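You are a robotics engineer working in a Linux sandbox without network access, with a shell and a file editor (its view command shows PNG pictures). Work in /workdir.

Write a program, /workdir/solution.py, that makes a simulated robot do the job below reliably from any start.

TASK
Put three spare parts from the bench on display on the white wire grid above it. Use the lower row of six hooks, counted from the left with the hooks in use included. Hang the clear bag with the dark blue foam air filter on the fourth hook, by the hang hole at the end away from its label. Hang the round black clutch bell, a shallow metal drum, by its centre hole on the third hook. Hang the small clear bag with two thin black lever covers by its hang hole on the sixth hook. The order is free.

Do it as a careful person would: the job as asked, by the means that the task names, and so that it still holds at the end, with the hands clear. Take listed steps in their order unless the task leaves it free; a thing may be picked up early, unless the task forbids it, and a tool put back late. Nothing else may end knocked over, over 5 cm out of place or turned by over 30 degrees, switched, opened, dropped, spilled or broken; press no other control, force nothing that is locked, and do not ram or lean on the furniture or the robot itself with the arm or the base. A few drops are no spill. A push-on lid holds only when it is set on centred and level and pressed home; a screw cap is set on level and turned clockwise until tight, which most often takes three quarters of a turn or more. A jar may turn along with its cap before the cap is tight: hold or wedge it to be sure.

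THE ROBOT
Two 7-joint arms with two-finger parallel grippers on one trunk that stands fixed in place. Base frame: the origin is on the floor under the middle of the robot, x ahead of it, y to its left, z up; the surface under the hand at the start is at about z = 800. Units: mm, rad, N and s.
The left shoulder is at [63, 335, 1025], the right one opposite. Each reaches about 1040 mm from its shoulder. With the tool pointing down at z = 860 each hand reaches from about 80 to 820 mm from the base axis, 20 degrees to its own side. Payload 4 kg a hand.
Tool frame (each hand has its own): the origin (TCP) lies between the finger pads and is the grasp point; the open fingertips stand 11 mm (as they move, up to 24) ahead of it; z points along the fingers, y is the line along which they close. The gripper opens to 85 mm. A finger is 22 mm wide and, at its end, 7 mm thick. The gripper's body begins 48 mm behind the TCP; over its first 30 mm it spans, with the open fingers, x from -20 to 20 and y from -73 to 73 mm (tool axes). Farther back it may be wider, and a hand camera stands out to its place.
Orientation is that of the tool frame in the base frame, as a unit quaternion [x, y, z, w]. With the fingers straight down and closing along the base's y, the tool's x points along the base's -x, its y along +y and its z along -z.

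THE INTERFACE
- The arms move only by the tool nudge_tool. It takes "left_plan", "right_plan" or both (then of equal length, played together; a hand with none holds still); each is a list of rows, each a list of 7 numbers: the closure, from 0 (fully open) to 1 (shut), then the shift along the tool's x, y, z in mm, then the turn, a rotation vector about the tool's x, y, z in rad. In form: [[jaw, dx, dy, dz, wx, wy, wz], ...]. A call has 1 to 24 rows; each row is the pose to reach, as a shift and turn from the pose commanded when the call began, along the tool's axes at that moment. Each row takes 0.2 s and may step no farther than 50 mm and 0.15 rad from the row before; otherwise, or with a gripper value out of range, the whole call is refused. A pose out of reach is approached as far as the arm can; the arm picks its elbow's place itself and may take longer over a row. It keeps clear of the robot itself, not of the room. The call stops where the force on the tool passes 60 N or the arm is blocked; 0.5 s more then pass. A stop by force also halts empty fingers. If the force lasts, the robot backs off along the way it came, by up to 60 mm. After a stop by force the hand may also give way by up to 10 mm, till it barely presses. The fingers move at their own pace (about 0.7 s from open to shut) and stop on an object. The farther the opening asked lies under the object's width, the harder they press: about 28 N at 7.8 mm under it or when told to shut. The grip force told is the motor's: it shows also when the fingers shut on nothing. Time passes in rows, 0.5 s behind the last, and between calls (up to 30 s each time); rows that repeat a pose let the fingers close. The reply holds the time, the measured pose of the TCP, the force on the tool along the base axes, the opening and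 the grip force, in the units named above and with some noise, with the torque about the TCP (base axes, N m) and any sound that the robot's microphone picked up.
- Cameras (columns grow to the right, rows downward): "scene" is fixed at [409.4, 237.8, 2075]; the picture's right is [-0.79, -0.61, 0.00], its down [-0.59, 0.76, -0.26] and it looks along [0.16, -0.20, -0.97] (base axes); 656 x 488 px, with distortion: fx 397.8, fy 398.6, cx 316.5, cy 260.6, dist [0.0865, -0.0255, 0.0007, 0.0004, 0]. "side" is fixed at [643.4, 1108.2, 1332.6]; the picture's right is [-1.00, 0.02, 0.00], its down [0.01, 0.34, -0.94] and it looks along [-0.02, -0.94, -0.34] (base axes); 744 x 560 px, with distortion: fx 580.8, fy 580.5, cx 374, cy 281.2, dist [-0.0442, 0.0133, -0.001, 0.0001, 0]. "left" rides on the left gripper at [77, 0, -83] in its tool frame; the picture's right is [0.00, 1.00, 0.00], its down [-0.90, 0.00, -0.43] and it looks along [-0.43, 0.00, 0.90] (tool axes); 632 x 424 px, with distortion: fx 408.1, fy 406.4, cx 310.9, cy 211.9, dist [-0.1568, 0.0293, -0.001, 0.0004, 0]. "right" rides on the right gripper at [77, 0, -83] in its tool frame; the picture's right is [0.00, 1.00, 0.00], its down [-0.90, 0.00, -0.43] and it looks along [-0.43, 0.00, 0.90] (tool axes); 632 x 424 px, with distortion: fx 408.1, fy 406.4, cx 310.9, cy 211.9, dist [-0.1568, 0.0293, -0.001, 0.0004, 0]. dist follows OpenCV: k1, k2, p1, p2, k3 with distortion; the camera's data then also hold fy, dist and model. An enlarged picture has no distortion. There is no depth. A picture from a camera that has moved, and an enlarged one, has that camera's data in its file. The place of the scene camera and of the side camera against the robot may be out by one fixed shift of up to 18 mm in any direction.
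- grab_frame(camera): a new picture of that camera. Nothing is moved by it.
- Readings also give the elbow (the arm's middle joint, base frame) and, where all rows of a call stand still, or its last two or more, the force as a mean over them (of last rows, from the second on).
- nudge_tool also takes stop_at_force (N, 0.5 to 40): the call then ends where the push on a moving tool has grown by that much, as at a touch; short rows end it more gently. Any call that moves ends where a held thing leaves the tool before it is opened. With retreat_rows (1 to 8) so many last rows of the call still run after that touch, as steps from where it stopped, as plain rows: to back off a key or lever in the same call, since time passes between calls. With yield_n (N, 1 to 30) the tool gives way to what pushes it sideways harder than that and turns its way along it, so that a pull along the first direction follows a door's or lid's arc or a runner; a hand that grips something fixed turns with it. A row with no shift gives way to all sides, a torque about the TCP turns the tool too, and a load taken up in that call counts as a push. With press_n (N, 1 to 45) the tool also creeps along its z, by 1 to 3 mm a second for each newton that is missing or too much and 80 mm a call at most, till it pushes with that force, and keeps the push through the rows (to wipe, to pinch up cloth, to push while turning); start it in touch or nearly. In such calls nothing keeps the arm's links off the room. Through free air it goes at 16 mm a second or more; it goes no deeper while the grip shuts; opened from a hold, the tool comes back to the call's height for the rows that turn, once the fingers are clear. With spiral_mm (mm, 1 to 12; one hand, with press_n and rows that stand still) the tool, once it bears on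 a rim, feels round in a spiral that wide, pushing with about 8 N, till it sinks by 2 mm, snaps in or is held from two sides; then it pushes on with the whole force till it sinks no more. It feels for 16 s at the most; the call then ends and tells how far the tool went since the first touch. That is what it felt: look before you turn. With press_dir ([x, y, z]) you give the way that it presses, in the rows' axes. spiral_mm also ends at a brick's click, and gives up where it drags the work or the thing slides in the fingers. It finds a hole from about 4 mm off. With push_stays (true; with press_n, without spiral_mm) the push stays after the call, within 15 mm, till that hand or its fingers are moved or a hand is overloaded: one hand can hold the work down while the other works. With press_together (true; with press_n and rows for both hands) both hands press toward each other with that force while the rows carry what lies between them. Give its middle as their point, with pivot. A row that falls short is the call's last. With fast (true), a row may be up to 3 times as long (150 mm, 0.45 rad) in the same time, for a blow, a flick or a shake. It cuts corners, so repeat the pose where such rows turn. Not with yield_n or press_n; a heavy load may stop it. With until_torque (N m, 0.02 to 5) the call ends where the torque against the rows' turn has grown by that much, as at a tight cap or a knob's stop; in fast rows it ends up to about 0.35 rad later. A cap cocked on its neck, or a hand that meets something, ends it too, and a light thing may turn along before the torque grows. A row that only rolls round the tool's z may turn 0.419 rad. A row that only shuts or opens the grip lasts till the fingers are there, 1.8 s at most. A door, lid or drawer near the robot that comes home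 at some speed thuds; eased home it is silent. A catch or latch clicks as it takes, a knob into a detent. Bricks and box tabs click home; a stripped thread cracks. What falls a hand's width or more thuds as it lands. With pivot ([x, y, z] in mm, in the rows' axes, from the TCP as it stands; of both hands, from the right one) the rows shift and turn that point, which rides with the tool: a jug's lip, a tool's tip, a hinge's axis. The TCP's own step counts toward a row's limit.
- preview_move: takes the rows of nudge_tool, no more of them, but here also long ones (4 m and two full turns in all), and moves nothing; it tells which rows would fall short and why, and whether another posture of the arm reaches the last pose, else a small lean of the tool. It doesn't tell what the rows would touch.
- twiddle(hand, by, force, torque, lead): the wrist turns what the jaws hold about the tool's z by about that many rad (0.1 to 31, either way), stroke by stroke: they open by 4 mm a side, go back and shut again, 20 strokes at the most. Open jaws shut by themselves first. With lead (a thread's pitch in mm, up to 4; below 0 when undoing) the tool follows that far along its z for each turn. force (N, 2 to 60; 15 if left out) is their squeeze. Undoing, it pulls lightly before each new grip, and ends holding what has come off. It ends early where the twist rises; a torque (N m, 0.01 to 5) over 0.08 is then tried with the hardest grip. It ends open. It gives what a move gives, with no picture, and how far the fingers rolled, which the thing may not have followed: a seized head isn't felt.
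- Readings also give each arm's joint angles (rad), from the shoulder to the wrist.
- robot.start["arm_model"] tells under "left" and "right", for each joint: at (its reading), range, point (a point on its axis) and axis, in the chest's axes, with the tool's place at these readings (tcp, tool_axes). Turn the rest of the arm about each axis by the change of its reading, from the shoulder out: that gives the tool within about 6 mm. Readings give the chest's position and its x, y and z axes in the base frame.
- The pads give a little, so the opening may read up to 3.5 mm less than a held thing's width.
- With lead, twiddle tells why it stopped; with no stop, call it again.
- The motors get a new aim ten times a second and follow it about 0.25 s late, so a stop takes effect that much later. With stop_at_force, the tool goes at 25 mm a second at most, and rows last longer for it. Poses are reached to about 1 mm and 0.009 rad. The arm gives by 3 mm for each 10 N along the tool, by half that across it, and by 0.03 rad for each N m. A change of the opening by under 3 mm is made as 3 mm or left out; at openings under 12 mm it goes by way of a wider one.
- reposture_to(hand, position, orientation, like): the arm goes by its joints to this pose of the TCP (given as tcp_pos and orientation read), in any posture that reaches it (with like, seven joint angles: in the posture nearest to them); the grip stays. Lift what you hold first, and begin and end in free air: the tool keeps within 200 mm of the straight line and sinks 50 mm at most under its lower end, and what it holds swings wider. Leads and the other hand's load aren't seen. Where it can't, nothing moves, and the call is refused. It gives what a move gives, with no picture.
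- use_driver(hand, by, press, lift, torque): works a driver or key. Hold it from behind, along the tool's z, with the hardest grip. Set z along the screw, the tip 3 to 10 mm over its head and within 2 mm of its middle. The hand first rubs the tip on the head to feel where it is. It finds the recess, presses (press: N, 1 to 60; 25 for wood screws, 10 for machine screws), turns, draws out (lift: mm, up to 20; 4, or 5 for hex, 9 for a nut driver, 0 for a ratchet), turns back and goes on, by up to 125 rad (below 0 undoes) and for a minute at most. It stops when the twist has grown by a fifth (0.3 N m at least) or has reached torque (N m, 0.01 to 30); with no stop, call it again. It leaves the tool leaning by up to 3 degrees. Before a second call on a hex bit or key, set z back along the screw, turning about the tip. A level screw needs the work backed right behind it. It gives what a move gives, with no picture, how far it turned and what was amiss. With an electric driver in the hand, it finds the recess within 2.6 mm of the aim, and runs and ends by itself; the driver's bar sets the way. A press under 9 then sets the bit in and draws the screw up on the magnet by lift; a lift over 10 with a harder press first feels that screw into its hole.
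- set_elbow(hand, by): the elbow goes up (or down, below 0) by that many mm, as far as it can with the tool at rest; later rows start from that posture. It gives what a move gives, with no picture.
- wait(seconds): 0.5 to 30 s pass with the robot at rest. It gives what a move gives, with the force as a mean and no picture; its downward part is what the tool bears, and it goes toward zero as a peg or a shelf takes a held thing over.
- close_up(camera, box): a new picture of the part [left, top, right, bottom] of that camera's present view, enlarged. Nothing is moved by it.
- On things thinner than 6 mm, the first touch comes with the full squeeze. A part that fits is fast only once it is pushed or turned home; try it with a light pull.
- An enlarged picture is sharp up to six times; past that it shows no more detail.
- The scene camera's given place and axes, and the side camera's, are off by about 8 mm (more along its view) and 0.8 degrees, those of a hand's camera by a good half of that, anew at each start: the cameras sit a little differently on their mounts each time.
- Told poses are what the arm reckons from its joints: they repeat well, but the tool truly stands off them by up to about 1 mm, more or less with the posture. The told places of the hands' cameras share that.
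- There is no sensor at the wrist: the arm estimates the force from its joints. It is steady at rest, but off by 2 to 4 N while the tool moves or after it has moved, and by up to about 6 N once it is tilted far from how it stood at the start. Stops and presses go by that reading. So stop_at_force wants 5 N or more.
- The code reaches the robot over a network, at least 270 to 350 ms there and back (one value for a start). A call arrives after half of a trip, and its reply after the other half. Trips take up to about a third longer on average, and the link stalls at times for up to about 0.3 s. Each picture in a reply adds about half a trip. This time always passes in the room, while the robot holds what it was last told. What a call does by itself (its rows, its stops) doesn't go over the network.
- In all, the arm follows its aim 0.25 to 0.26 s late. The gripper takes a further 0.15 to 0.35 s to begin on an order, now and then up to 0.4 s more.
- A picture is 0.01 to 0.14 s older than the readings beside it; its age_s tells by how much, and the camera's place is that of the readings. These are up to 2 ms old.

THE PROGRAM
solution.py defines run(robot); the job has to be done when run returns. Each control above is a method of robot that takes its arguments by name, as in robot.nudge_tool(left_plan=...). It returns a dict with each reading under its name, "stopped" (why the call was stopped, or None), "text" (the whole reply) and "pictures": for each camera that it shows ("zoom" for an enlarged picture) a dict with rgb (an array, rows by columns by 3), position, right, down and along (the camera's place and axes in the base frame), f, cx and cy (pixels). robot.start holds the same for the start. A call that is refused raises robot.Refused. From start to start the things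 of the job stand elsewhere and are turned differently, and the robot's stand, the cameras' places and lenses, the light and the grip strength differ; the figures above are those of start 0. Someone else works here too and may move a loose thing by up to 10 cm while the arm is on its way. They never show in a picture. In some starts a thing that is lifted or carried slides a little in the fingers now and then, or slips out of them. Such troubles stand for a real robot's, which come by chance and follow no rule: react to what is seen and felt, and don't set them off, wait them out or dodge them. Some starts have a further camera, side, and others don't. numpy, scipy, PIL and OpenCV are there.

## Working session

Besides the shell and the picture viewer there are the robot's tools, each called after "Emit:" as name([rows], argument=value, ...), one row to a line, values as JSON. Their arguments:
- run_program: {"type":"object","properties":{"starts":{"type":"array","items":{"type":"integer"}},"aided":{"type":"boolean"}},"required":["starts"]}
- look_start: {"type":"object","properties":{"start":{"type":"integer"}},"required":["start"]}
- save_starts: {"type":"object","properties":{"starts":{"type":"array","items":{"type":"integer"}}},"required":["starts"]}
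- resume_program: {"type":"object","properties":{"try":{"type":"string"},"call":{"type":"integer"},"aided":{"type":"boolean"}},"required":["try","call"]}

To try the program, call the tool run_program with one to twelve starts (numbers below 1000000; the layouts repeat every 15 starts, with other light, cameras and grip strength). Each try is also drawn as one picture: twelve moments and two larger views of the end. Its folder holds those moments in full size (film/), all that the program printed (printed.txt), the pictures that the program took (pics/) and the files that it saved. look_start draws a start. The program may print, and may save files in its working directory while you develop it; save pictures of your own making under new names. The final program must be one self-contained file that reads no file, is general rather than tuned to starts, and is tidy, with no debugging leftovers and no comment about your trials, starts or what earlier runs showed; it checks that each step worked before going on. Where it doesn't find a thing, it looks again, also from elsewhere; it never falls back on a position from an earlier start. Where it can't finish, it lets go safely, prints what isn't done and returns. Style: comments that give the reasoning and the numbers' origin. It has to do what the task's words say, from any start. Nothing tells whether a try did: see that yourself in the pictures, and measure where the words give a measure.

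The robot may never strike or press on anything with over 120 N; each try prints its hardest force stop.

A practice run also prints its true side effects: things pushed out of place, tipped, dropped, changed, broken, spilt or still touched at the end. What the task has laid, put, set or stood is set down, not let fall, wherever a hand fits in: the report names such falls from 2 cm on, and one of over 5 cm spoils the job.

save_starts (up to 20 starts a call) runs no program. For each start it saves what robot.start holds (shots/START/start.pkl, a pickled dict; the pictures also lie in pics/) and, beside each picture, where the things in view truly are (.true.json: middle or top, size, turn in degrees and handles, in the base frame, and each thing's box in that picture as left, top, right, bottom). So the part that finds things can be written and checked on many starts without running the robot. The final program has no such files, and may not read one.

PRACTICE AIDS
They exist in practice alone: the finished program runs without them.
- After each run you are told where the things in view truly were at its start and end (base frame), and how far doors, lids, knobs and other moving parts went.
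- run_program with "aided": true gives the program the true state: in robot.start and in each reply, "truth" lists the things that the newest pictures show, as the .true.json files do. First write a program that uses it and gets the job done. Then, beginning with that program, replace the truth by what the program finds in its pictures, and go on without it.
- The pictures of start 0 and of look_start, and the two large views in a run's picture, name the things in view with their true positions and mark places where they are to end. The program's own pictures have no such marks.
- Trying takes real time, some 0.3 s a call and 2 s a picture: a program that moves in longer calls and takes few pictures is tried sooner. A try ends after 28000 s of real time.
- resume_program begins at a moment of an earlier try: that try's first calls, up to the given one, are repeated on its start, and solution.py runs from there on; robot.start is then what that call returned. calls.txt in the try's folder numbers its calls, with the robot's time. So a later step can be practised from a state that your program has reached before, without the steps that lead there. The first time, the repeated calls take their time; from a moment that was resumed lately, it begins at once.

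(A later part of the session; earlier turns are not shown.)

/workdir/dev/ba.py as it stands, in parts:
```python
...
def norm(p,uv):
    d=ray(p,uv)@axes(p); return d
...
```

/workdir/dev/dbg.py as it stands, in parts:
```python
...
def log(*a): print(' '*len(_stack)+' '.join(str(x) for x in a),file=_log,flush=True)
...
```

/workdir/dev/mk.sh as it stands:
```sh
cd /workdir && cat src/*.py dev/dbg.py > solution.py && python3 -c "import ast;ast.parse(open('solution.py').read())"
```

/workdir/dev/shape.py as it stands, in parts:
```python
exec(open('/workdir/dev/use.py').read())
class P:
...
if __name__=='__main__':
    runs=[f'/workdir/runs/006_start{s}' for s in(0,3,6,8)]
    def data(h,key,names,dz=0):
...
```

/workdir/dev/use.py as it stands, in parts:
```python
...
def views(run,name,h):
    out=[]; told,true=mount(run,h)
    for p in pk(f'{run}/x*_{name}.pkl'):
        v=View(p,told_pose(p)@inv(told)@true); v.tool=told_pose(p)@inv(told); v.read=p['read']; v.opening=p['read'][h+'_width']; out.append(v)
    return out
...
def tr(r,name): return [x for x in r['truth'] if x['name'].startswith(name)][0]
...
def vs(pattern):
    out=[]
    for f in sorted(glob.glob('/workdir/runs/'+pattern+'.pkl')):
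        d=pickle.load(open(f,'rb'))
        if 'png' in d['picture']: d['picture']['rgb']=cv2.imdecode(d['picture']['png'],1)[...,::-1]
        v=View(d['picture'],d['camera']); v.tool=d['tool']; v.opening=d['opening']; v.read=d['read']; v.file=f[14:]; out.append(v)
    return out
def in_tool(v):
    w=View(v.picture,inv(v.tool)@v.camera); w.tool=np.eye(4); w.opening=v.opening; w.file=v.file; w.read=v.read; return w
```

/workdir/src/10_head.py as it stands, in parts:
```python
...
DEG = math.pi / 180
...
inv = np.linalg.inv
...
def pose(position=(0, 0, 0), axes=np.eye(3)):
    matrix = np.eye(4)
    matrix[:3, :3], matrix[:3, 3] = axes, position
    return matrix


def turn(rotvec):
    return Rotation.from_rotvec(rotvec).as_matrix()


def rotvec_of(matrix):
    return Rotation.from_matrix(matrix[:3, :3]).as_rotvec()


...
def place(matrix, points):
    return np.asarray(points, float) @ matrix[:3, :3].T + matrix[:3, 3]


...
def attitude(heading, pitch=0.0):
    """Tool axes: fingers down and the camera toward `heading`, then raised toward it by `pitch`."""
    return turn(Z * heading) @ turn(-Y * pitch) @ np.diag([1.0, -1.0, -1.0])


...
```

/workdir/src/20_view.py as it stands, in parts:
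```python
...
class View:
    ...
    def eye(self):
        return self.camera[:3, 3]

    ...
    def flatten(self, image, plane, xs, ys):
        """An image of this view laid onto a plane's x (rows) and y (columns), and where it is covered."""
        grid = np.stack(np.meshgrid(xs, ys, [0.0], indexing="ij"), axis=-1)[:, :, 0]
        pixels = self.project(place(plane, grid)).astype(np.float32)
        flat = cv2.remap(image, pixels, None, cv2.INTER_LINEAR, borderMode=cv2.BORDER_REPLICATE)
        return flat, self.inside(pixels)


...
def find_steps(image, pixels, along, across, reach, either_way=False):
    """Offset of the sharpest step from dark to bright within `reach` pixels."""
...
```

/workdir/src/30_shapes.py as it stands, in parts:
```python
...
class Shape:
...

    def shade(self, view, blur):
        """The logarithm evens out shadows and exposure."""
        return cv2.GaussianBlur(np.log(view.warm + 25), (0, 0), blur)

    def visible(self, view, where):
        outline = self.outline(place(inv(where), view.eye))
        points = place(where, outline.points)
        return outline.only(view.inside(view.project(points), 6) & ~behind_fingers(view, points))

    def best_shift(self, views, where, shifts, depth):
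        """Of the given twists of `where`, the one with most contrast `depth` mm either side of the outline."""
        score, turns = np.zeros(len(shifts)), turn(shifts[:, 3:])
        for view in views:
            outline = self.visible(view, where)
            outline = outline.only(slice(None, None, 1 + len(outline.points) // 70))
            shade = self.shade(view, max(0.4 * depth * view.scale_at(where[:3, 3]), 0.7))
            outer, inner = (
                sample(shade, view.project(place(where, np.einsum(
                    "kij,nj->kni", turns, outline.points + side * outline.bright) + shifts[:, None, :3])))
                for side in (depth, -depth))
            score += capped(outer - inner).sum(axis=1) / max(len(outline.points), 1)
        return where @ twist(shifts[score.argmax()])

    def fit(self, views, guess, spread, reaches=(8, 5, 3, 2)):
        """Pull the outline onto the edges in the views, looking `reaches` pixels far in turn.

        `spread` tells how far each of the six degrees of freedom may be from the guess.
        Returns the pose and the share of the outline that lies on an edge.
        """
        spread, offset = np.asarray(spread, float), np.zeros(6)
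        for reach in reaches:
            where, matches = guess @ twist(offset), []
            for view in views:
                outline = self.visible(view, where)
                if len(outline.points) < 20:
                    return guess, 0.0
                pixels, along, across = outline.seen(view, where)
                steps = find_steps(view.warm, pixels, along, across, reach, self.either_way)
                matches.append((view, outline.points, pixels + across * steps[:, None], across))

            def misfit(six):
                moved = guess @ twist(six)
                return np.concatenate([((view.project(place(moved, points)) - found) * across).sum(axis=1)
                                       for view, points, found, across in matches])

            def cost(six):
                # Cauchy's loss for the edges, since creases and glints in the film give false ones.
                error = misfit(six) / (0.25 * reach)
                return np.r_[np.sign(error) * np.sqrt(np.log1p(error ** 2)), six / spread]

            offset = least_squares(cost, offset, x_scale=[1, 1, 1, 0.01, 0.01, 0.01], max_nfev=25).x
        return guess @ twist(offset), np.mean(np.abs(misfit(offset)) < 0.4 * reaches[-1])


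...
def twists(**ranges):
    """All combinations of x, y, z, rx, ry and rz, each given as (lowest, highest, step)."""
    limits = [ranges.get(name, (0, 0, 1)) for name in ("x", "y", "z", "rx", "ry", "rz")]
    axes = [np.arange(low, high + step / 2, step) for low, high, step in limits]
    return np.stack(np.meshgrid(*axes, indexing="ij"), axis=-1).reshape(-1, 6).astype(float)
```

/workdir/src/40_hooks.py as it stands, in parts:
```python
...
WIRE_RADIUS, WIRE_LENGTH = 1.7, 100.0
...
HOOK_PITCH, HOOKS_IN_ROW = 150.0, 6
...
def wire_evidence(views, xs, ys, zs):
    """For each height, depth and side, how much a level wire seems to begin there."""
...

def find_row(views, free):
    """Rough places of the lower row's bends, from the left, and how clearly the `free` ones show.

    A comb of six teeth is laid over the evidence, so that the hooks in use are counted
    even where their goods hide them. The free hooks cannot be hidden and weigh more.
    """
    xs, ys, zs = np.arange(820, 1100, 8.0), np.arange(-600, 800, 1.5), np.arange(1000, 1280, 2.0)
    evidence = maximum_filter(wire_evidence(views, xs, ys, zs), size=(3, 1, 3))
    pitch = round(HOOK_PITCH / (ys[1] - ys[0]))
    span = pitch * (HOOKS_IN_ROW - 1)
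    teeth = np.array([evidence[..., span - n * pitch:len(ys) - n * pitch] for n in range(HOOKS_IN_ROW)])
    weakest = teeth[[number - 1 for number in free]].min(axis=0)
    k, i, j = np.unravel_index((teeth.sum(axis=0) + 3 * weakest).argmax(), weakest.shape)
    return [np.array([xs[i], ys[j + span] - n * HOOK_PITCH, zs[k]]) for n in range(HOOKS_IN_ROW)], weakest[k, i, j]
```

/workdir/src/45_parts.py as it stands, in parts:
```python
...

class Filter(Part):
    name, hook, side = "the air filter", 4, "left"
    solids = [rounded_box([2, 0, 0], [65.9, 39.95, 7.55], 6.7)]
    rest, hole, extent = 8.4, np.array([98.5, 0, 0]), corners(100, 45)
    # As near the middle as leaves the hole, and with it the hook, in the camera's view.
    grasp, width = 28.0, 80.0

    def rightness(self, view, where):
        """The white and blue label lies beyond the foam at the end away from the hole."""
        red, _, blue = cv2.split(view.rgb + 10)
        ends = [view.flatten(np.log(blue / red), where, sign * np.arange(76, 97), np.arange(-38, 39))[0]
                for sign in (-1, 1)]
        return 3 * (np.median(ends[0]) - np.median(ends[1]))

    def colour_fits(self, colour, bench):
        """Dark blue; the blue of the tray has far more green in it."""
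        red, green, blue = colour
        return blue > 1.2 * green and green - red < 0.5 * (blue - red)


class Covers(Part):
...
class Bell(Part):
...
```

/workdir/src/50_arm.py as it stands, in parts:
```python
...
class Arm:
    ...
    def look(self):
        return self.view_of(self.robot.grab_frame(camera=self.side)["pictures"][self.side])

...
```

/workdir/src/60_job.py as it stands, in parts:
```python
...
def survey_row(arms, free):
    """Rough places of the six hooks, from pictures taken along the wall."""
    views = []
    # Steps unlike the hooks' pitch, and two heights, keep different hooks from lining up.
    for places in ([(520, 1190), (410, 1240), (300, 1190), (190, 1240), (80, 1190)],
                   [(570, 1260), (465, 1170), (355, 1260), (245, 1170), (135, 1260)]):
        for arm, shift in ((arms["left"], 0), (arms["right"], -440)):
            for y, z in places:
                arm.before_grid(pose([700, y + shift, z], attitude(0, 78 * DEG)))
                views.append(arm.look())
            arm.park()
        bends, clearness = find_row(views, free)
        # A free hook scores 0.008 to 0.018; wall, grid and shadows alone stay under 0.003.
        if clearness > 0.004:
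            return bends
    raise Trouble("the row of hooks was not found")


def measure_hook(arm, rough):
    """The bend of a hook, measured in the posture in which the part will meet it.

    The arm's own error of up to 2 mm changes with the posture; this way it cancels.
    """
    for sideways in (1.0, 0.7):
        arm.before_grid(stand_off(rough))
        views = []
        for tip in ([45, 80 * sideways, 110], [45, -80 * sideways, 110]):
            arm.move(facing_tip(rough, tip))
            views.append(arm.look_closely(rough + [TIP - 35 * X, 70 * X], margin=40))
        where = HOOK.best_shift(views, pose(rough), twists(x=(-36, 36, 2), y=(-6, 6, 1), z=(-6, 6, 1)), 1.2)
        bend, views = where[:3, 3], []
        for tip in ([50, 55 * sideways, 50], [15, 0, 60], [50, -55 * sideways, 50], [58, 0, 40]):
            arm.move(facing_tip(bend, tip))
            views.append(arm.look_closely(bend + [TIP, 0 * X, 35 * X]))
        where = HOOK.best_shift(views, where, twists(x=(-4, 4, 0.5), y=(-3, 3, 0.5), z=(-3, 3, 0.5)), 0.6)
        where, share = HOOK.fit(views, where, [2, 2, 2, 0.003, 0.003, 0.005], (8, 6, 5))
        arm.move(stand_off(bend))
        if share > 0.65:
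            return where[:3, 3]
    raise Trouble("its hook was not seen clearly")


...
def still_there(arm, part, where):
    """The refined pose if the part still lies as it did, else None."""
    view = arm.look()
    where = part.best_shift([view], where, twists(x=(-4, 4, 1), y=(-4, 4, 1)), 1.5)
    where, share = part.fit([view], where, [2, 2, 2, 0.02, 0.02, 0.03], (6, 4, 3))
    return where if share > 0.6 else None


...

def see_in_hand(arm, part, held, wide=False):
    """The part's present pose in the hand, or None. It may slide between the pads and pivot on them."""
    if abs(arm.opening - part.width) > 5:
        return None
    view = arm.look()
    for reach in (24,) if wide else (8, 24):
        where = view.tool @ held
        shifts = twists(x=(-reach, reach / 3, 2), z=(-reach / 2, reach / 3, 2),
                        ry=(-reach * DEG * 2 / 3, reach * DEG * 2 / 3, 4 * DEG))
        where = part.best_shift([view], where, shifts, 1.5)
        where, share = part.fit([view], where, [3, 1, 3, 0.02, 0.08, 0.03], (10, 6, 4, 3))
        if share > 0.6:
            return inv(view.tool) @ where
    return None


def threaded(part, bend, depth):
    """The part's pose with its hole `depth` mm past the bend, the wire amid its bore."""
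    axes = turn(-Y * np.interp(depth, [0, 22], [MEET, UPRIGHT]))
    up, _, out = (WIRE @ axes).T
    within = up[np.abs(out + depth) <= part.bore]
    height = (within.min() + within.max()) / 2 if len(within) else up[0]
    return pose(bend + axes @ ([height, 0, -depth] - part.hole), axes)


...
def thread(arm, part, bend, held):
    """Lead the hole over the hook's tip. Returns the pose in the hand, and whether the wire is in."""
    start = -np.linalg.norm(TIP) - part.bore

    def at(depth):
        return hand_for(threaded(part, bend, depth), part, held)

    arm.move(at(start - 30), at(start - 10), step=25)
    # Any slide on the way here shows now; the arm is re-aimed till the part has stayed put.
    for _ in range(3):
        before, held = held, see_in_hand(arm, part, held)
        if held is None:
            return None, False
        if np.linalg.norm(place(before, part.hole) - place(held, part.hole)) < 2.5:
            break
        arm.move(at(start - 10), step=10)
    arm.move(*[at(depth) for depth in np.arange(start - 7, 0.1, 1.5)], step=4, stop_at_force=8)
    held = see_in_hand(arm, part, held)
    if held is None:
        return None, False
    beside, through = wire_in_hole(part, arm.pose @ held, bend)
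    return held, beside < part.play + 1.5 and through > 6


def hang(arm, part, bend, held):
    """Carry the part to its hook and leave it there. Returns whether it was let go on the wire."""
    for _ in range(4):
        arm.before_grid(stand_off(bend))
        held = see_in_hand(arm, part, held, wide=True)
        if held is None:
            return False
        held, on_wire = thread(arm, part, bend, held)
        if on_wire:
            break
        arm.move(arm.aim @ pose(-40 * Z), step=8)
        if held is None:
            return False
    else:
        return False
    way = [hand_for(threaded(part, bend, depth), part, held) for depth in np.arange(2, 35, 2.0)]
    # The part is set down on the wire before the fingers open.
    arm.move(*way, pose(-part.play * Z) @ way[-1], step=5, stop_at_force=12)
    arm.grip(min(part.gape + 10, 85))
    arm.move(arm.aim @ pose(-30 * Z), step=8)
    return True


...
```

View /workdir/pics/b.png

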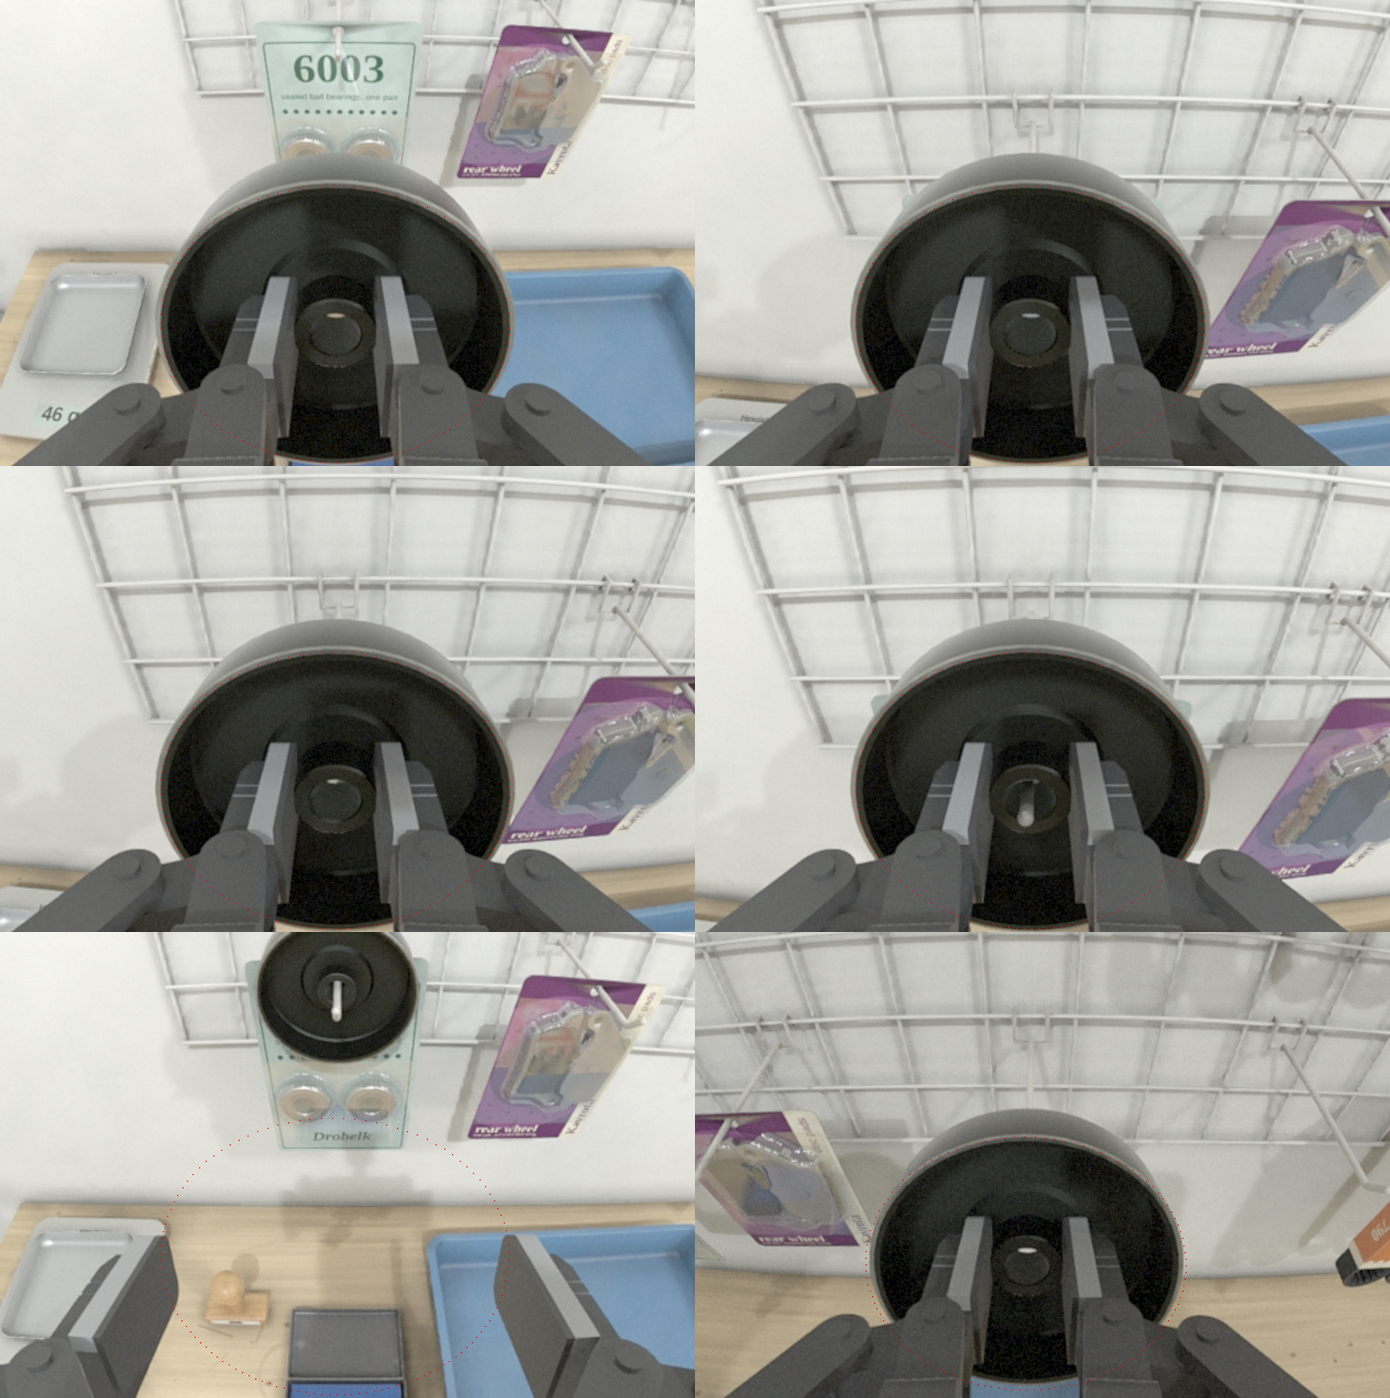

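```bash
cd /workdir && python3 - <<'E'
s=open('src/30_shapes.py').read()
s=s.replace('''    def shade(self, view, blur):
        """The logarithm evens out shadows and exposure."""
        return cv2.GaussianBlur(np.log(view.warm + 25), (0, 0), blur)
''','''    def shade(self, view, blur):
        """The image for searching. The logarithm evens out shadows and exposure."""
        return cv2.GaussianBlur(np.log(view.warm + 25), (0, 0), blur)

    def sharp(self, view):
        """The image for fitting. Plain brightness leaves a blurred edge in its place."""
        return view.warm
''')
s=s.replace("steps = find_steps(view.warm, pixels,","steps = find_steps(self.sharp(view), pixels,")
s=s.replace("        score, turns = np.zeros(len(shifts)), turn(shifts[:, 3:])\n","        # Among equals the smallest twist wins.\n        score, turns = -1e-4 * np.linalg.norm(shifts * [1, 1, 1, 50, 50, 50], axis=1), turn(shifts[:, 3:])\n")
s=s.replace("def fit(self, views, guess, spread, reaches=(8, 5, 3, 2)):","def fit(self, views, guess, spread, reaches=(8, 5, 3, 2), near=0.8):")
s=s.replace("the share of the outline that lies on an edge.","the share of the outline that lies within `near` pixels of an edge.")
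s=s.replace("< 0.4 * reaches[-1])","< near)")
open('src/30_shapes.py','w').write(s)
s=open('src/45_parts.py').read()
s=s.rstrip('\n')+'''

    def sharp(self, view):
        """Bright tones are pressed together, or the rim's outer border, 1.3 mm off, would win."""
        return view.warm / (view.warm + 15)

    def shade(self, view, blur):
        return cv2.GaussianBlur(self.sharp(view), (0, 0), blur)


'''
open('src/45_parts.py','w').write(s)
s=open('src/40_hooks.py').read()
s=s[:s.index('def find_row')]+'''def goods_under(views, bend):
    """Whether something coloured or dark hangs in front of the white wall under this place."""
    plane = pose(bend + WIRE_LENGTH * 0.7 * X, turn(-Y * 90 * DEG))
    shares = []
    for view in sorted(views, key=lambda view: abs(view.eye[1] - bend[1]))[:3]:
        colour = np.log(cv2.GaussianBlur(view.rgb, (0, 0), 1.5) + 10)
        wall = np.median(colour[:view.size[1] // 2], axis=(0, 1))
        flat, inside = view.flatten(colour - wall, plane, np.arange(-70, -15, 2), np.arange(-25, 26, 2))
        # Shadows on the wall darken it by up to 0.5 and tint it by up to 0.1.
        tinted = np.ptp(flat, axis=2) > 0.13
        shares.append(np.mean(inside & (tinted | (flat.mean(axis=2) < -0.8))))
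    return np.median(shares) > 0.5


def find_row(views, free):
    """Rough places of the lower row's bends, from the left, or None if the count does not come out.

    The wires give the line and the phase of the row. Along it, a hook counts where its wire
    shows or where goods hang, which may hide the wire. The hooks numbered `free` must be bare.
    """
    xs, ys, zs = np.arange(820, 1100, 8.0), np.arange(-675, 825, 1.5), np.arange(1000, 1280, 2.0)
    evidence = maximum_filter(wire_evidence(views, xs, ys, zs), size=(3, 1, 3))
    teeth = evidence.reshape(len(zs), len(xs), -1, round(HOOK_PITCH / (ys[1] - ys[0])))
    k, i, phase = np.unravel_index(np.maximum(teeth, 0).sum(axis=2).argmax(), teeth[:, :, 0].shape)
    bends = [np.array([xs[i], y, zs[k]]) for y in ys[phase::teeth.shape[3]][::-1]]
    # A bare wire scores 0.007 to 0.018; wall, grid and shadows stay under 0.002.
    wires = teeth[k, i, ::-1, phase] > 0.0035
    goods = np.array([goods_under(views, bend) for bend in bends])
    rows = [bends[first:first + HOOKS_IN_ROW] for first in range(len(bends) - HOOKS_IN_ROW + 1)
            if (wires | goods)[first:first + HOOKS_IN_ROW].all()
            and all((wires & ~goods)[first + number - 1] for number in free)]
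    return rows[0] if len(rows) == 1 else None


'''
open('src/40_hooks.py','w').write(s)
s=open('src/60_job.py').read()
s=s.replace('''        bends, clearness = find_row(views, free)
        # A free hook scores 0.008 to 0.018; wall, grid and shadows alone stay under 0.003.
        if clearness > 0.004:
''','''        bends = find_row(views, free)
        if bends is not None:
''')
s=s.replace("(8, 6, 5))","(8, 6, 5), near=3)")
s=s.replace("0.03], (6, 4, 3))","0.03], (6, 4, 3), near=1.2)").replace("(10, 6, 4, 3))","(10, 6, 4, 3), near=1.2)")
open('src/60_job.py','w').write(s)
E
cat > /tmp/a.py <<'E'
src=open('/workdir/dev/use.py').read()
exec(src)
code=open('/workdir/src/40_hooks.py').read().replace("    return np.median(shares) > 0.5","    print(round(np.median(shares),2),end=' '); return np.median(shares) > 0.5").replace("    rows = [bends","    print(); print(teeth[k,i,::-1,phase]*1000)\n    rows = [bends")
exec(code)
print(find_row(vs('009_start6/v*survey_row'),[3,4,6])[2])
for s in (0,3,6,8):
    r=f'/workdir/runs/006_start{s}'
    print(find_row(views(r,'wall_left','left')+views(r,'wall_right','right'),[3,4,6])[2])
B=Bell()
for v in vs('009_start6/v*Bell_see_in_hand')+vs('007_start[06]/v03[0346]*'):
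    w=in_tool(v); W=pose([0,0,15.4],attitude(0))
    W=B.best_shift([w],W,twists(x=(-24,8,2),z=(-12,8,2),ry=(-16*DEG,16*DEG,4*DEG)),1.5); a=W[:3,3].copy()
    W,q=B.fit([w],W,[3,1,3,.02,.08,.03],(10,6,4,3),1.2)
    print(v.file,a,W[:3,3],rotvec_of(pose(axes=attitude(0))@W)/DEG,round(q,2),place(inv(v.tool),tr(v.read,'clutch')['centre']))
E
python3 /tmp/a.py
```

```text
0.0 0.0 0.28 0.57 0.0 0.0 0.86 0.0 0.0 0.0 
[ 0.05 -0.28 15.05 12.17 11.16 11.17 -0.56  6.46 -0.83 -0.47]
[ 988.  174. 1126.]
0.0 0.0 0.26 0.49 0.0 0.0 0.89 0.0 0.0 0.0 
[-0.96  0.22 14.69 13.69 14.06 12.21  0.01 12.44  0.12 -0.15]
[ 932.  222. 1128.]
0.0 0.0 0.25 0.75 0.0 0.0 0.83 0.0 0.0 0.0 
[-0.08 -0.65 16.24 17.22 15.01 11.57  1.13  9.91 -0.32 -0.15]
[ 940.  174. 1126.]
0.0 0.0 0.26 0.7 0.0 0.0 0.83 0.0 0.0 0.0 
[ 0.11 -0.87 12.4  13.67 11.65  7.27 -1.24  8.05 -0.39 -0.07]
[ 972.   175.5 1126. ]
0.0 0.26 0.61 0.0 0.0 0.83 0.0 0.0 0.0 0.0 
[-0.2   9.8  18.74 18.56 16.78  0.61 13.42 -1.39 -0.44 -0.18]
[ 940.   274.5 1126. ]
009_start6/v035_Bell_see_in_hand.pkl [-2.   0.  15.4] [-2.77 -0.06 20.07] [0.17 1.86 0.  ] 0.69 [-0.25 -0.49 15.12]
009_start6/v036_Bell_see_in_hand.pkl [-2.   0.  15.4] [-2.69 -0.04 19.94] [0.1  1.83 0.  ] 0.68 [ 0.32 -0.39 15.05]
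009_start6/v037_Bell_see_in_hand.pkl [ 0.   0.  15.4] [ 0.07  0.04 16.02] [-0.01 -1.49 -0.  ] 1.0 [-0.07  0.3  16.15]
009_start6/v038_Bell_see_in_hand.pkl [ 0.   0.  15.4] [ 0.5   0.12 17.19] [-0.26 -2.71 -0.01] 0.89 [ 0.53 -0.46 15.68]
007_start0/v030_clutch_held.pkl [-2.   0.  19.4] [ 0.17 -0.04 16.88] [-0.04 -1.48 -0.  ] 1.0 [ 0.54  0.21 16.45]
007_start0/v033_clutch_held.pkl [-6.   0.  25.4] [-3.01 -0.01 21.7 ] [ 0.1  -0.94  0.01] 1.0 [-3.48 -0.28 21.34]
007_start0/v034_clutch_held.pkl [-6.   0.  25.4] [-3.01 -0.03 21.64] [ 0.22 -0.93  0.01] 1.0 [-2.96  0.24 21.03]
007_start0/v036_clutch_held.pkl [-4.   0.  25.4] [-3.91  0.02 25.4 ] [-0.04 -0.58 -0.  ] 1.0 [-4.28  0.   25.52]
007_start6/v030_clutch_held.pkl [ 2.   0.  21.4] [ 1.76  0.5  21.89] [-1.11 -7.66 -0.07] 0.69 [ 0.1   0.48 15.42]
007_start6/v033_clutch_held.pkl [ 0.   0.  15.4] [ 0.27  0.24 16.74] [-0.37 -1.11  0.02] 0.9 [ 0.46 -0.21 16.2 ]
007_start6/v034_clutch_held.pkl [-2.   0.  17.4] [-0.7   0.96 18.13] [-1.62  0.04 -0.07] 0.83 [ 0.38  0.43 16.14]
007_start6/v036_clutch_held.pkl [ 0.   0.  17.4] [ 0.4   0.02 16.68] [ 0.14 -1.4   0.  ] 1.0 [-0.32  0.67 15.86]
```

```bash
cd /workdir && python3 - <<'E'
s=open('src/40_hooks.py').read()
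s=s.replace("np.median(shares) > 0.5","np.median(shares) > 0.35")
open('src/40_hooks.py','w').write(s)
s=open('src/45_parts.py').read()
s=s.replace('''

class Filter(Part):''','''
    def fit_held(self, view, guess):
        """The pose near the guess for a part that may have slid between the pads and pivoted on them."""
        results = []
        wide = twists(x=(-24, 8, 2), z=(-12, 8, 2), ry=(-16 * DEG, 16 * DEG, 4 * DEG))
        fine = twists(x=(-3, 3, 0.75), z=(-5, 5, 1), ry=(-6 * DEG, 6 * DEG, 2 * DEG))
        for where in (guess, self.best_shift([view], guess, wide, 1.5)):
            where = self.best_shift([view], where, fine, 0.6)
            results.append(self.fit([view], where, [3, 1, 3, 0.02, 0.08, 0.03], (4, 3, 2), near=1.2))
        return max(results, key=lambda result: result[1])


class Filter(Part):''')
open('src/45_parts.py','w').write(s)
s=open('src/60_job.py').read()
a=s.index('def see_in_hand'); b=s.index('def threaded')
s=s[:a]+'''def see_in_hand(arm, part, held):
    """The part's present pose in the hand, or None."""
    if abs(arm.opening - part.width) > 5:
        return None
    view = arm.look()
    where, share = part.fit_held(view, view.tool @ held)
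    return inv(view.tool) @ where if share > 0.55 else None


'''+s[b:]
s=s.replace("see_in_hand(arm, part, held, wide=True)","see_in_hand(arm, part, held)")
open('src/60_job.py','w').write(s)
E
cat > /tmp/a.py <<'E'
exec(open('/workdir/dev/use.py').read())
for B,k,z,V in((Bell(),'clutch',15.4,vs('009_start6/v*Bell_see_in_hand')+vs('007_start[06]/v03[0346]*')),(Covers(),'lever',23,vs('007_start6/v049*')+vs('007_start6/v05[0124]*'))):
  for v in V:
    w=in_tool(v); W=pose([0,0,z],attitude(0)); t=time.time()
    W,q=B.fit_held(w,W)
    print(v.file,W[:3,3],place(W,B.hole),rotvec_of(pose(axes=attitude(0))@W)/DEG,round(q,2),place(inv(v.tool),tr(v.read,k)['centre']),round(time.time()-t,2))
E
python3 /tmp/a.py; sh dev/mk.sh
```

```text
009_start6/v035_Bell_see_in_hand.pkl [-0.32  0.03 15.15] [-0.32  0.03 18.15] [-0.02  0.03 -0.  ] 1.0 [-0.25 -0.49 15.12] 0.09
009_start6/v036_Bell_see_in_hand.pkl [-0.33  0.05 15.1 ] [-0.34  0.05 18.1 ] [-0.03  0.11 -0.  ] 1.0 [ 0.32 -0.39 15.05] 0.07
009_start6/v037_Bell_see_in_hand.pkl [-0.32  0.05 15.12] [-0.32  0.05 18.12] [-0.05  0.07 -0.  ] 1.0 [-0.07  0.3  16.15] 0.07
009_start6/v038_Bell_see_in_hand.pkl [-0.28  0.04 15.16] [-0.31  0.04 18.16] [-0.03  0.55  0.  ] 1.0 [ 0.53 -0.46 15.68] 0.07
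007_start0/v030_clutch_held.pkl [ 0.18 -0.03 16.87] [ 0.25 -0.03 19.87] [-0.05 -1.49 -0.  ] 1.0 [ 0.54  0.21 16.45] 0.08
007_start0/v033_clutch_held.pkl [-3.   -0.   21.68] [-2.95 -0.01 24.67] [ 0.09 -0.96  0.  ] 1.0 [-3.48 -0.28 21.34] 0.08
007_start0/v034_clutch_held.pkl [-2.99 -0.03 21.61] [-2.94 -0.04 24.61] [ 0.21 -0.95  0.  ] 1.0 [-2.96  0.24 21.03] 0.08
007_start0/v036_clutch_held.pkl [-3.92  0.02 25.41] [-3.89  0.02 28.41] [-0.06 -0.56 -0.  ] 1.0 [-4.28  0.   25.52] 0.09
007_start6/v030_clutch_held.pkl [ 0.43 -0.   16.66] [ 0.51 -0.01 19.66] [ 0.17 -1.45  0.  ] 1.0 [ 0.1   0.48 15.42] 0.08
007_start6/v033_clutch_held.pkl [ 0.44  0.04 16.47] [ 0.51  0.03 19.47] [ 0.16 -1.33  0.  ] 1.0 [ 0.46 -0.21 16.2 ] 0.07
007_start6/v034_clutch_held.pkl [ 0.45  0.07 16.47] [ 0.52  0.06 19.47] [ 0.08 -1.35  0.  ] 1.0 [ 0.38  0.43 16.14] 0.07
007_start6/v036_clutch_held.pkl [-0.1   0.02 15.55] [-0.13  0.01 18.55] [0.13 0.62 0.  ] 1.0 [-0.32  0.67 15.86] 0.07
007_start6/v049_lever_held.pkl [-0.55 -0.03 24.03] [60.05 -0.26 23.76] [-0.02 -0.26  0.22] 0.91 [-0.22 -0.25 23.32] 0.13
007_start6/v050_lever_held.pkl [-0.54 -0.04 24.02] [60.06 -0.24 23.77] [-0.23 -0.24  0.19] 0.9 [-0.22 -0.12 23.01] 0.14
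007_start6/v051_lever_held.pkl [-0.66  0.01 24.13] [59.94 -0.26 23.94] [-0.09 -0.18  0.25] 0.89 [-1.54  0.99 22.92] 0.13
007_start6/v052_lever_held.pkl [-0.67 -0.   24.12] [59.93 -0.24 23.93] [ 0.06 -0.18  0.22] 0.9 [-1.33  1.43 22.47] 0.12
007_start6/v054_lever_held.pkl [-0.75 -0.03 24.08] [59.85 -0.17 23.88] [-0.11 -0.18  0.13] 0.92 [-0.63 -0.66 22.97] 0.14
```

Emit:
run_program(starts=[6], aided=true)

```text
start 6: the program ran to its end; ended at 498 s after 265 calls; force stops 0; side effects: none; picture: runs/010_start6/film.png
truly, at the start (base frame, mm): air filter pack middle [623.0, 260.0, 808.0], turned -90.0 degrees; fourth lower bench hook top [1030.0, 25.0, 1130.0], turned -90.0 degrees; clutch bell middle [486.0, 42.0, 812.0], turned -166.0 degrees; third lower bench hook top [1030.0, 175.0, 1130.0], turned -90.0 degrees; lever cover pack middle [421.0, -134.0, 808.0], turned 86.0 degrees; sixth lower bench hook top [1030.0, -275.0, 1130.0], turned -90.0 degrees
truly, at the end (base frame, mm): air filter pack middle [1014.0, 25.0, 1027.0], turned -90.0 degrees; fourth lower bench hook top [1030.0, 25.0, 1130.0], turned -90.0 degrees; clutch bell middle [486.0, 42.0, 812.0], turned -166.0 degrees; third lower bench hook top [1030.0, 175.0, 1130.0], turned -90.0 degrees; lever cover pack middle [918.0, -156.0, 811.0], turned 81.0 degrees; sixth lower bench hook top [1030.0, -275.0, 1130.0], turned -90.0 degrees; bearing pack middle [626.0, 559.0, 806.0], turned -93.0 degrees; front brake pad pack middle [634.0, 406.0, 805.0], turned -87.0 degrees; indicator bulb middle [700.0, -527.0, 832.0], turned 180.0 degrees; indicator bulb middle [700.0, -562.0, 832.0], turned 180.0 degrees; blackened bulb middle [700.0, -597.0, 832.0], turned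 180.0 degrees; bulb rack middle [700.0, -580.0, 812.0], turned 180.0 degrees; stock slip pad middle [602.0, 730.0, 804.0], turned -87.0 degrees; sundries drawer middle [493.0, -382.0, 679.0], slid to 0.0 (shut 0.0, open 330.0); brakes drawer middle [493.0, 581.0, 679.0], slid to 0.0 (shut 0.0, open 330.0)
truly, parts that move: sundries drawer slides from 0 (shut) to 330 (open) mm: 0 at the start, 0 to 0 on the way, 0 at the end; brakes drawer slides from 0 (shut) to 330 (open) mm: 0 at the start, 0 to 0 on the way, 0 at the end; degreaser spray bottle trigger turns from 0 (shut) to 20 (open) degrees: -0 at the start, -0 to -0 on the way, -0 at the end; tester power switch turns from -12 (shut) to 12 (open) degrees: -12 at the start, -12 to -12 on the way, -12 at the end; plugs drawer slides from 0 (shut) to 330 (open) mm: 0 at the start, 0 to 0 on the way, 0 at the end; test button slides from 0 (shut) to 4 (open) mm: -0 at the start, -0 to -0 on the way, -0 at the end
the air filter hangs on hook 4
not done: the clutch bell: it kept getting away
not done: the lever covers: it was not found on the bench
```

```bash
cd /workdir && cat > dev/lg.sh <<'E'
# usage: lg.sh run  -> condensed log
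grep -v "pic v\|^ *fit \|calibrate" /workdir/runs/$1/log.txt | awk '/^ *\. /{ if ($0 ~ /stopped|sound|hear/) print; next} {print}' | cut -c1-${2:-200}
E
sh dev/lg.sh 010_start6 | awk 'NR<=36 || NR>=66'
```

```text
 = find_row ([ 988.  474. 1128.], [ 988.  324. 1128.], [ 988.  174. 1128.], [ 988.   24. 1128.], [ 988. -126. 1128.], [ 988. -276. 1128.])  cpu 4.0
= survey_row ([ 988.  474. 1128.], [ 988.  324. 1128.], [ 988.  174. 1128.], [ 988.   24. 1128.], [ 988. -126. 1128.], [ 988. -276. 1128.])  cpu 4.3
 = measure_hook [ 979.9   24.6 1127.6]  cpu 0.7
  = spot [626.5 259.4 808.6][  -1.2   -4.3 -179.8] TRUE [623.0, 260.0, 808.0] yaw 0.0 tilt 0 cpu 0.4
 = search [626.5 259.4 808.6][  -1.2   -4.3 -179.8] TRUE [623.0, 260.0, 808.0] yaw 0.0 tilt 0 cpu 0.4
   = spot [623.4 260.3 808.6][-0.1  1.   0. ] TRUE [623.0, 260.0, 808.0] yaw 0.0 tilt 0 cpu 0.3
   = spot [622.3 259.8 808.4][0.1 0.5 0. ] TRUE [623.0, 260.0, 808.0] yaw 0.0 tilt 0 cpu 0.6
  = hover_over [622.3 259.8 808.4][0.1 0.5 0. ] TRUE [623.0, 260.0, 808.0] yaw 0.0 tilt 0 cpu 0.9
  = still_there [622.5 259.8 808.4][0.1 0.1 0.1] TRUE [623.0, 260.0, 808.0] yaw 0.0 tilt 0 cpu 0.0
  . l t 125.8 [650.5 259.9 813.9] e [-0.2 -0.6  5.9] F [-1.1, 0.1, 1.5] w 85.2 q 0.28 0.90 0.33 1.24 -0.29 1.05 0.08 stopped in row 4 (left hand): the force on the tool changed by as much as w 
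  = still_there [622.9 259.9 808.9][0.  0.2 0. ] TRUE [623.0, 260.0, 808.0] yaw 0.0 tilt 0 cpu 0.0
 = pick [-28.4  -0.3  13.8][-179.9    0.1   -0.4] TRUE [623.0, 260.0, 881.0] yaw 0.0 tilt 0 cpu 1.0
  = see_in_hand [-27.6  -0.   13.8] hole [70.9  0.2 14.2] turn [ 0.   0.2 -0.1] TRUE in hand [-27.5   0.   14.1] tilt 65
   = see_in_hand [-27.6  -0.   13.8] hole [70.9  0.2 14.2] turn [ 0.1  0.2 -0.2] TRUE in hand [-27.    0.4  13.3] tilt 65
   = see_in_hand [-27.6  -0.   13.8] hole [70.9  0.2 14.2] turn [ 0.1  0.2 -0.2] TRUE in hand [-27.1   0.1  13.9] tilt 65
   = wire_in_hole (0.777, 13.2) TRUE [938.0, 24.0, 1039.0] yaw 0.0 tilt 65 cpu 0.0
  = thread ([-27.6  -0.   13.8][-179.9   -0.2   -0.4], True) TRUE [938.0, 24.0, 1039.0] yaw 0.0 tilt 65 cpu 0.2
 = hang True TRUE [1015.0, 25.0, 1027.0] yaw 0.0 tilt 90 cpu 0.4
  = wire_in_hole (3.07, 45.9) TRUE [1014.0, 25.0, 1027.0] yaw 0.0 tilt 90 cpu 0.0
 = hangs True TRUE [1014.0, 25.0, 1027.0] yaw 0.0 tilt 90 cpu 0.1
= display None TRUE [1014.0, 25.0, 1027.0] yaw 0.0 tilt 90 cpu 2.5
 = measure_hook [ 980.1  174.2 1127.5]  cpu 0.7
  = spot [484.6  36.8 800.6][-1.7  0.1  1.6] TRUE [486.0, 42.0, 812.0] yaw -76.0 tilt 0 cpu 0.2
 = search [484.6  36.8 800.6][-1.7  0.1  1.6] TRUE [486.0, 42.0, 812.0] yaw -76.0 tilt 0 cpu 0.2
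   = spot [483.4  42.3 803.6][ 0.1  4.1 -0.9] TRUE [486.0, 42.0, 812.0] yaw -76.0 tilt 0 cpu 0.2
  = hover_over [483.4  42.3 803.6][ 0.1  4.1 -0.9] TRUE [486.0, 42.0, 812.0] yaw -76.0 tilt 0 cpu 0.2
  = still_there [484.2  42.5 806.9][-0.8  1.7 -0.9] TRUE [486.0, 42.0, 812.0] yaw -76.0 tilt 0 cpu 0.1
  . l t 202.5 [484.2  42.5 813.7] e [ 0.3 -0.4 11.4] F [-0.5, -0.2, 0.6] w 42.0 q 0.59 0.72 -0.01 1.58 0.01 0.85 -0.60 stopped in row 4 (left hand): the force on the tool changed by as much as w 
 = pick None TRUE [486.0, 42.0, 812.0] yaw -76.0 tilt 0 cpu 0.2
  = spot [483.8  41.1 805.3][ 0.2 -0.2 -4.7] TRUE [486.0, 42.0, 812.0] yaw -76.0 tilt 0 cpu 0.2
 = search [483.8  41.1 805.3][ 0.2 -0.2 -4.7] TRUE [486.0, 42.0, 812.0] yaw -76.0 tilt 0 cpu 0.2
   = spot [483.3  41.9 803.6][1.7 3.8 1.8] TRUE [486.0, 42.0, 812.0] yaw -76.0 tilt 0 cpu 0.2
  = hover_over [483.3  41.9 803.6][1.7 3.8 1.8] TRUE [486.0, 42.0, 812.0] yaw -76.0 tilt 0 cpu 0.2
  = still_there [483.7  42.2 806.6][-0.4  2.4  1.9] TRUE [486.0, 42.0, 812.0] yaw -76.0 tilt 0 cpu 0.0
  . l t 220.0 [483.7  42.2 813.3] e [ 0.3 -0.  11.5] F [-0.8, -0.5, 0.7] w 42.4 q 0.59 0.72 0.00 1.58 0.00 0.85 -0.59 stopped in row 4 (left hand): the force on the tool changed by as much as w 
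 = pick None TRUE [486.0, 42.0, 812.0] yaw -76.0 tilt 0 cpu 0.2
 = search [484.   41.4 805.1][ 0.3 -0.2 -3.2] TRUE [486.0, 42.0, 812.0] yaw -76.0 tilt 0 cpu 0.2
   = spot [483.3  42.1 803.6][0.7 4.1 1.1] TRUE [486.0, 42.0, 812.0] yaw -76.0 tilt 0 cpu 0.1
  = hover_over [483.3  42.1 803.6][0.7 4.1 1.1] TRUE [486.0, 42.0, 812.0] yaw -76.0 tilt 0 cpu 0.1
  = still_there [483.6  41.6 806.3][-0.4  2.4  1.2] TRUE [486.0, 42.0, 812.0] yaw -76.0 tilt 0 cpu 0.1
  . l t 302.9 [483.6  41.6 813.1] e [-0.1 -0.3 12.2] F [-0.6, -0.4, 0.8] w 42.0 q 0.60 0.72 0.00 1.57 0.00 0.85 -0.60 stopped in row 4 (left hand): the force on the tool changed by as much as w 
 = pick None TRUE [486.0, 42.0, 812.0] yaw -76.0 tilt 0 cpu 0.2
  = spot None TRUE [486.0, 42.0, 812.0] yaw -76.0 tilt 0 cpu 0.2
  = spot [484.8  38.3 804.3][-1.7 -0.2  0.9] TRUE [486.0, 42.0, 812.0] yaw -76.0 tilt 0 cpu 0.2
 = search [484.8  38.3 804.3][-1.7 -0.2  0.9] TRUE [486.0, 42.0, 812.0] yaw -76.0 tilt 0 cpu 0.4
   = spot [483.3  42.  803.5][ 0.1  4.1 -1.6] TRUE [486.0, 42.0, 812.0] yaw -76.0 tilt 0 cpu 0.1
  = hover_over [483.3  42.  803.5][ 0.1  4.1 -1.6] TRUE [486.0, 42.0, 812.0] yaw -76.0 tilt 0 cpu 0.1
  = still_there [483.8  42.4 806.3][-0.7  2.6 -1.6] TRUE [486.0, 42.0, 812.0] yaw -76.0 tilt 0 cpu 0.0
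  . l t 325.8 [483.8  42.4 813.1] e [ 0.1 -0.3 11.8] F [-0.2, -0.8, 0.2] w 42.0 q 0.59 0.72 -0.01 1.57 0.01 0.85 -0.60 stopped in row 4 (left hand): the force on the tool changed by as much as w 
 = pick None TRUE [486.0, 42.0, 812.0] yaw -76.0 tilt 0 cpu 0.2
 EXC display Trouble('it kept getting away')
 = measure_hook [ 982.3 -274.4 1128.8]  cpu 0.7
  = spot [ 422.7 -133.9  807.8][ -2.1  -0.4 175.9] TRUE [421.0, -134.0, 808.0] yaw 176.0 tilt 0 cpu 0.5
 = search [ 422.7 -133.9  807.8][ -2.1  -0.4 175.9] TRUE [421.0, -134.0, 808.0] yaw 176.0 tilt 0 cpu 0.5
   = spot [ 421.2 -133.7  808. ][  1.9   0.2 176.2] TRUE [421.0, -134.0, 808.0] yaw 176.0 tilt 0 cpu 0.5
  = hover_over [ 421.2 -133.7  808. ][  1.9   0.2 176.2] TRUE [421.0, -134.0, 808.0] yaw 176.0 tilt 0 cpu 0.5
  = still_there [ 421.4 -134.1  807.6][  0.7  -0.4 176.2] TRUE [421.0, -134.0, 808.0] yaw 176.0 tilt 0 cpu 0.1
  . r t 382.1 [ 421.4 -134.1  822.3] e [0.5 0.6 7. ] F [-0.5, 0.1, 1.3] w 52.4 q 0.39 0.55 -0.14 1.93 0.12 0.68 2.46 stopped in row 4 (right hand): the force on the tool changed by as much as  
  = still_there [ 421.4 -134.   807.8][  0.4  -0.  176.3] TRUE [421.0, -134.0, 808.0] yaw 176.0 tilt 0 cpu 0.1
 = pick [ 0.5 -0.6 23.7][179.8   0.2  -0.7] TRUE [421.0, -134.0, 882.0] yaw 176.0 tilt 0 cpu 0.6
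  = see_in_hand [ 0.1 -0.1 24. ] hole [60.7 -0.  23.8] turn [ 0.5 -0.1 -0. ] TRUE in hand [ 0.1 -0.3 23.1] tilt 65
   = see_in_hand [ 0.1 -0.  23.9] hole [60.7 -0.1 23.8] turn [ 0.4 -0.1  0. ] TRUE in hand [ 0.4  0.1 23.5] tilt 65
   . r t 406.1 [ 934.8 -274.5 1084.2] e [-10.4   0.6  12.1] F [-4.4, 0.9, 1.7] w 40.0 q -0.31 0.95 -0.98 1.13 1.78 0.59 -1.19 stopped in row 9 (right hand): the force on the tool changed by as much as
   = see_in_hand [ 0.1 -0.  23.9] hole [60.7 -0.1 23.3] turn [ 0.3 -0.5  0. ] TRUE in hand [ 0.6  0.2 23.5] tilt 66
   = wire_in_hole (4.25, -2.22) TRUE [946.0, -274.0, 1087.0] yaw 0.0 tilt 66 cpu 0.0
  = thread ([ 0.1 -0.  23.9][-179.7    0.     0.8], False) TRUE [946.0, -274.0, 1087.0] yaw 0.0 tilt 66 cpu 0.3
  = see_in_hand [ 0.1 -0.1 23.8] hole [60.7 -0.  23.3] turn [ 0.4 -0.5 -0. ] TRUE in hand [ 0.3  0.6 23.4] tilt 66
   = see_in_hand [ 0.1 -0.  23.9] hole [60.7 -0.  23.4] turn [ 0.6 -0.5 -0. ] TRUE in hand [ 0.1  0.4 23.4] tilt 65
   . r t 418.0 [ 934.9 -274.5 1084.3] e [-10.8   1.   12.3] F [-5.1, 0.0, 2.8] w 40.0 q -0.31 0.96 -0.99 1.12 1.77 0.60 -1.17 stopped in row 9 (right hand): the force on the tool changed by as much as
   = see_in_hand [ 0.1 -0.  23.9] hole [60.7 -0.1 23.3] turn [ 0.4 -0.5  0. ] TRUE in hand [ 0.2  0.5 23. ] tilt 65
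   = wire_in_hole (4.29, -2.21) TRUE [945.0, -274.0, 1087.0] yaw 0.0 tilt 65 cpu 0.0
  = thread ([ 0.1 -0.  23.9][-179.6    0.1    0.8], False) TRUE [945.0, -274.0, 1087.0] yaw 0.0 tilt 65 cpu 0.3
  = see_in_hand [ 0.1 -0.1 23.8] hole [60.7 -0.  23.2] turn [ 0.5 -0.6 -0. ] TRUE in hand [ 0.9 -0.1 23.3] tilt 66
   = see_in_hand [ 0.1 -0.  23.9] hole [60.7 -0.1 23.2] turn [ 0.5 -0.6  0. ] TRUE in hand [ 0.2  0.4 23.2] tilt 65
   . r t 429.9 [ 935.  -274.5 1084.3] e [-10.8   1.1  12.1] F [-3.8, 0.6, 4.0] w 40.0 q -0.31 0.96 -0.99 1.12 1.77 0.60 -1.18 stopped in row 9 (right hand): the force on the tool changed by as much as
   = see_in_hand [ 0.1 -0.  23.8] hole [60.7 -0.1 23.2] turn [ 0.4 -0.6  0. ] TRUE in hand [ 0.3  0.7 22.8] tilt 66
   = wire_in_hole (4.29, -2.23) TRUE [945.0, -274.0, 1087.0] yaw 0.0 tilt 66 cpu 0.0
  = thread ([ 0.1 -0.  23.8][-179.6    0.1    1. ], False) TRUE [945.0, -274.0, 1087.0] yaw 0.0 tilt 66 cpu 0.3
  = see_in_hand [ 0.1 -0.1 23.8] hole [60.7 -0.  23.1] turn [ 0.5 -0.6 -0. ] TRUE in hand [-0.1  0.4 23.3] tilt 66
   = see_in_hand [ 0.1 -0.1 23.9] hole [60.7 -0.1 23.2] turn [ 0.6 -0.6  0. ] TRUE in hand [ 0.2  0.2 22.9] tilt 65
   . r t 441.8 [ 935.  -274.5 1084.3] e [-11.    0.6  11.3] F [-5.8, 0.0, 3.2] w 40.0 q -0.31 0.96 -0.99 1.13 1.78 0.60 -1.20 stopped in row 10 (right hand): the force on the tool changed by as much a
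   = see_in_hand [ 0.1 -0.  23.8] hole [60.7 -0.1 23.2] turn [ 0.4 -0.6  0. ] TRUE in hand [ 0.1  0.1 23.1] tilt 66
   = wire_in_hole (3.67, -2.2) TRUE [945.0, -274.0, 1086.0] yaw 0.0 tilt 66 cpu 0.0
  = thread ([ 0.1 -0.  23.8][-179.6    0.1    1. ], False) TRUE [945.0, -274.0, 1086.0] yaw 0.0 tilt 66 cpu 0.3
 = hang False TRUE [910.0, -274.0, 1102.0] yaw 0.0 tilt 65 cpu 1.7
 . r t 446.9 [ 887.7 -273.9 1112.4] e [ 0.5 -0.4 -0.9] F [-3.1, 0.8, 2.9] w 85.2 q -0.36 0.87 -1.00 1.25 1.78 0.61 -1.25  ['heard: thud, thud']
  = spot None TRUE [918.0, -156.0, 811.0] yaw 171.0 tilt 177 cpu 0.2
  = spot None TRUE [918.0, -156.0, 811.0] yaw 171.0 tilt 177 cpu 0.2
  = spot None TRUE [918.0, -156.0, 811.0] yaw 171.0 tilt 177 cpu 0.3
  = spot None TRUE [918.0, -156.0, 811.0] yaw 171.0 tilt 177 cpu 0.2
  = spot None TRUE [918.0, -156.0, 811.0] yaw 171.0 tilt 177 cpu 0.3
  = spot None TRUE [918.0, -156.0, 811.0] yaw 171.0 tilt 177 cpu 0.3
  = spot None TRUE [918.0, -156.0, 811.0] yaw 171.0 tilt 177 cpu 0.2
  = spot None TRUE [918.0, -156.0, 811.0] yaw 171.0 tilt 177 cpu 0.3
  = spot None TRUE [918.0, -156.0, 811.0] yaw 171.0 tilt 177 cpu 0.2
  EXC search Trouble('it was not found on the bench')
 EXC display Trouble('it was not found on the bench')
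```

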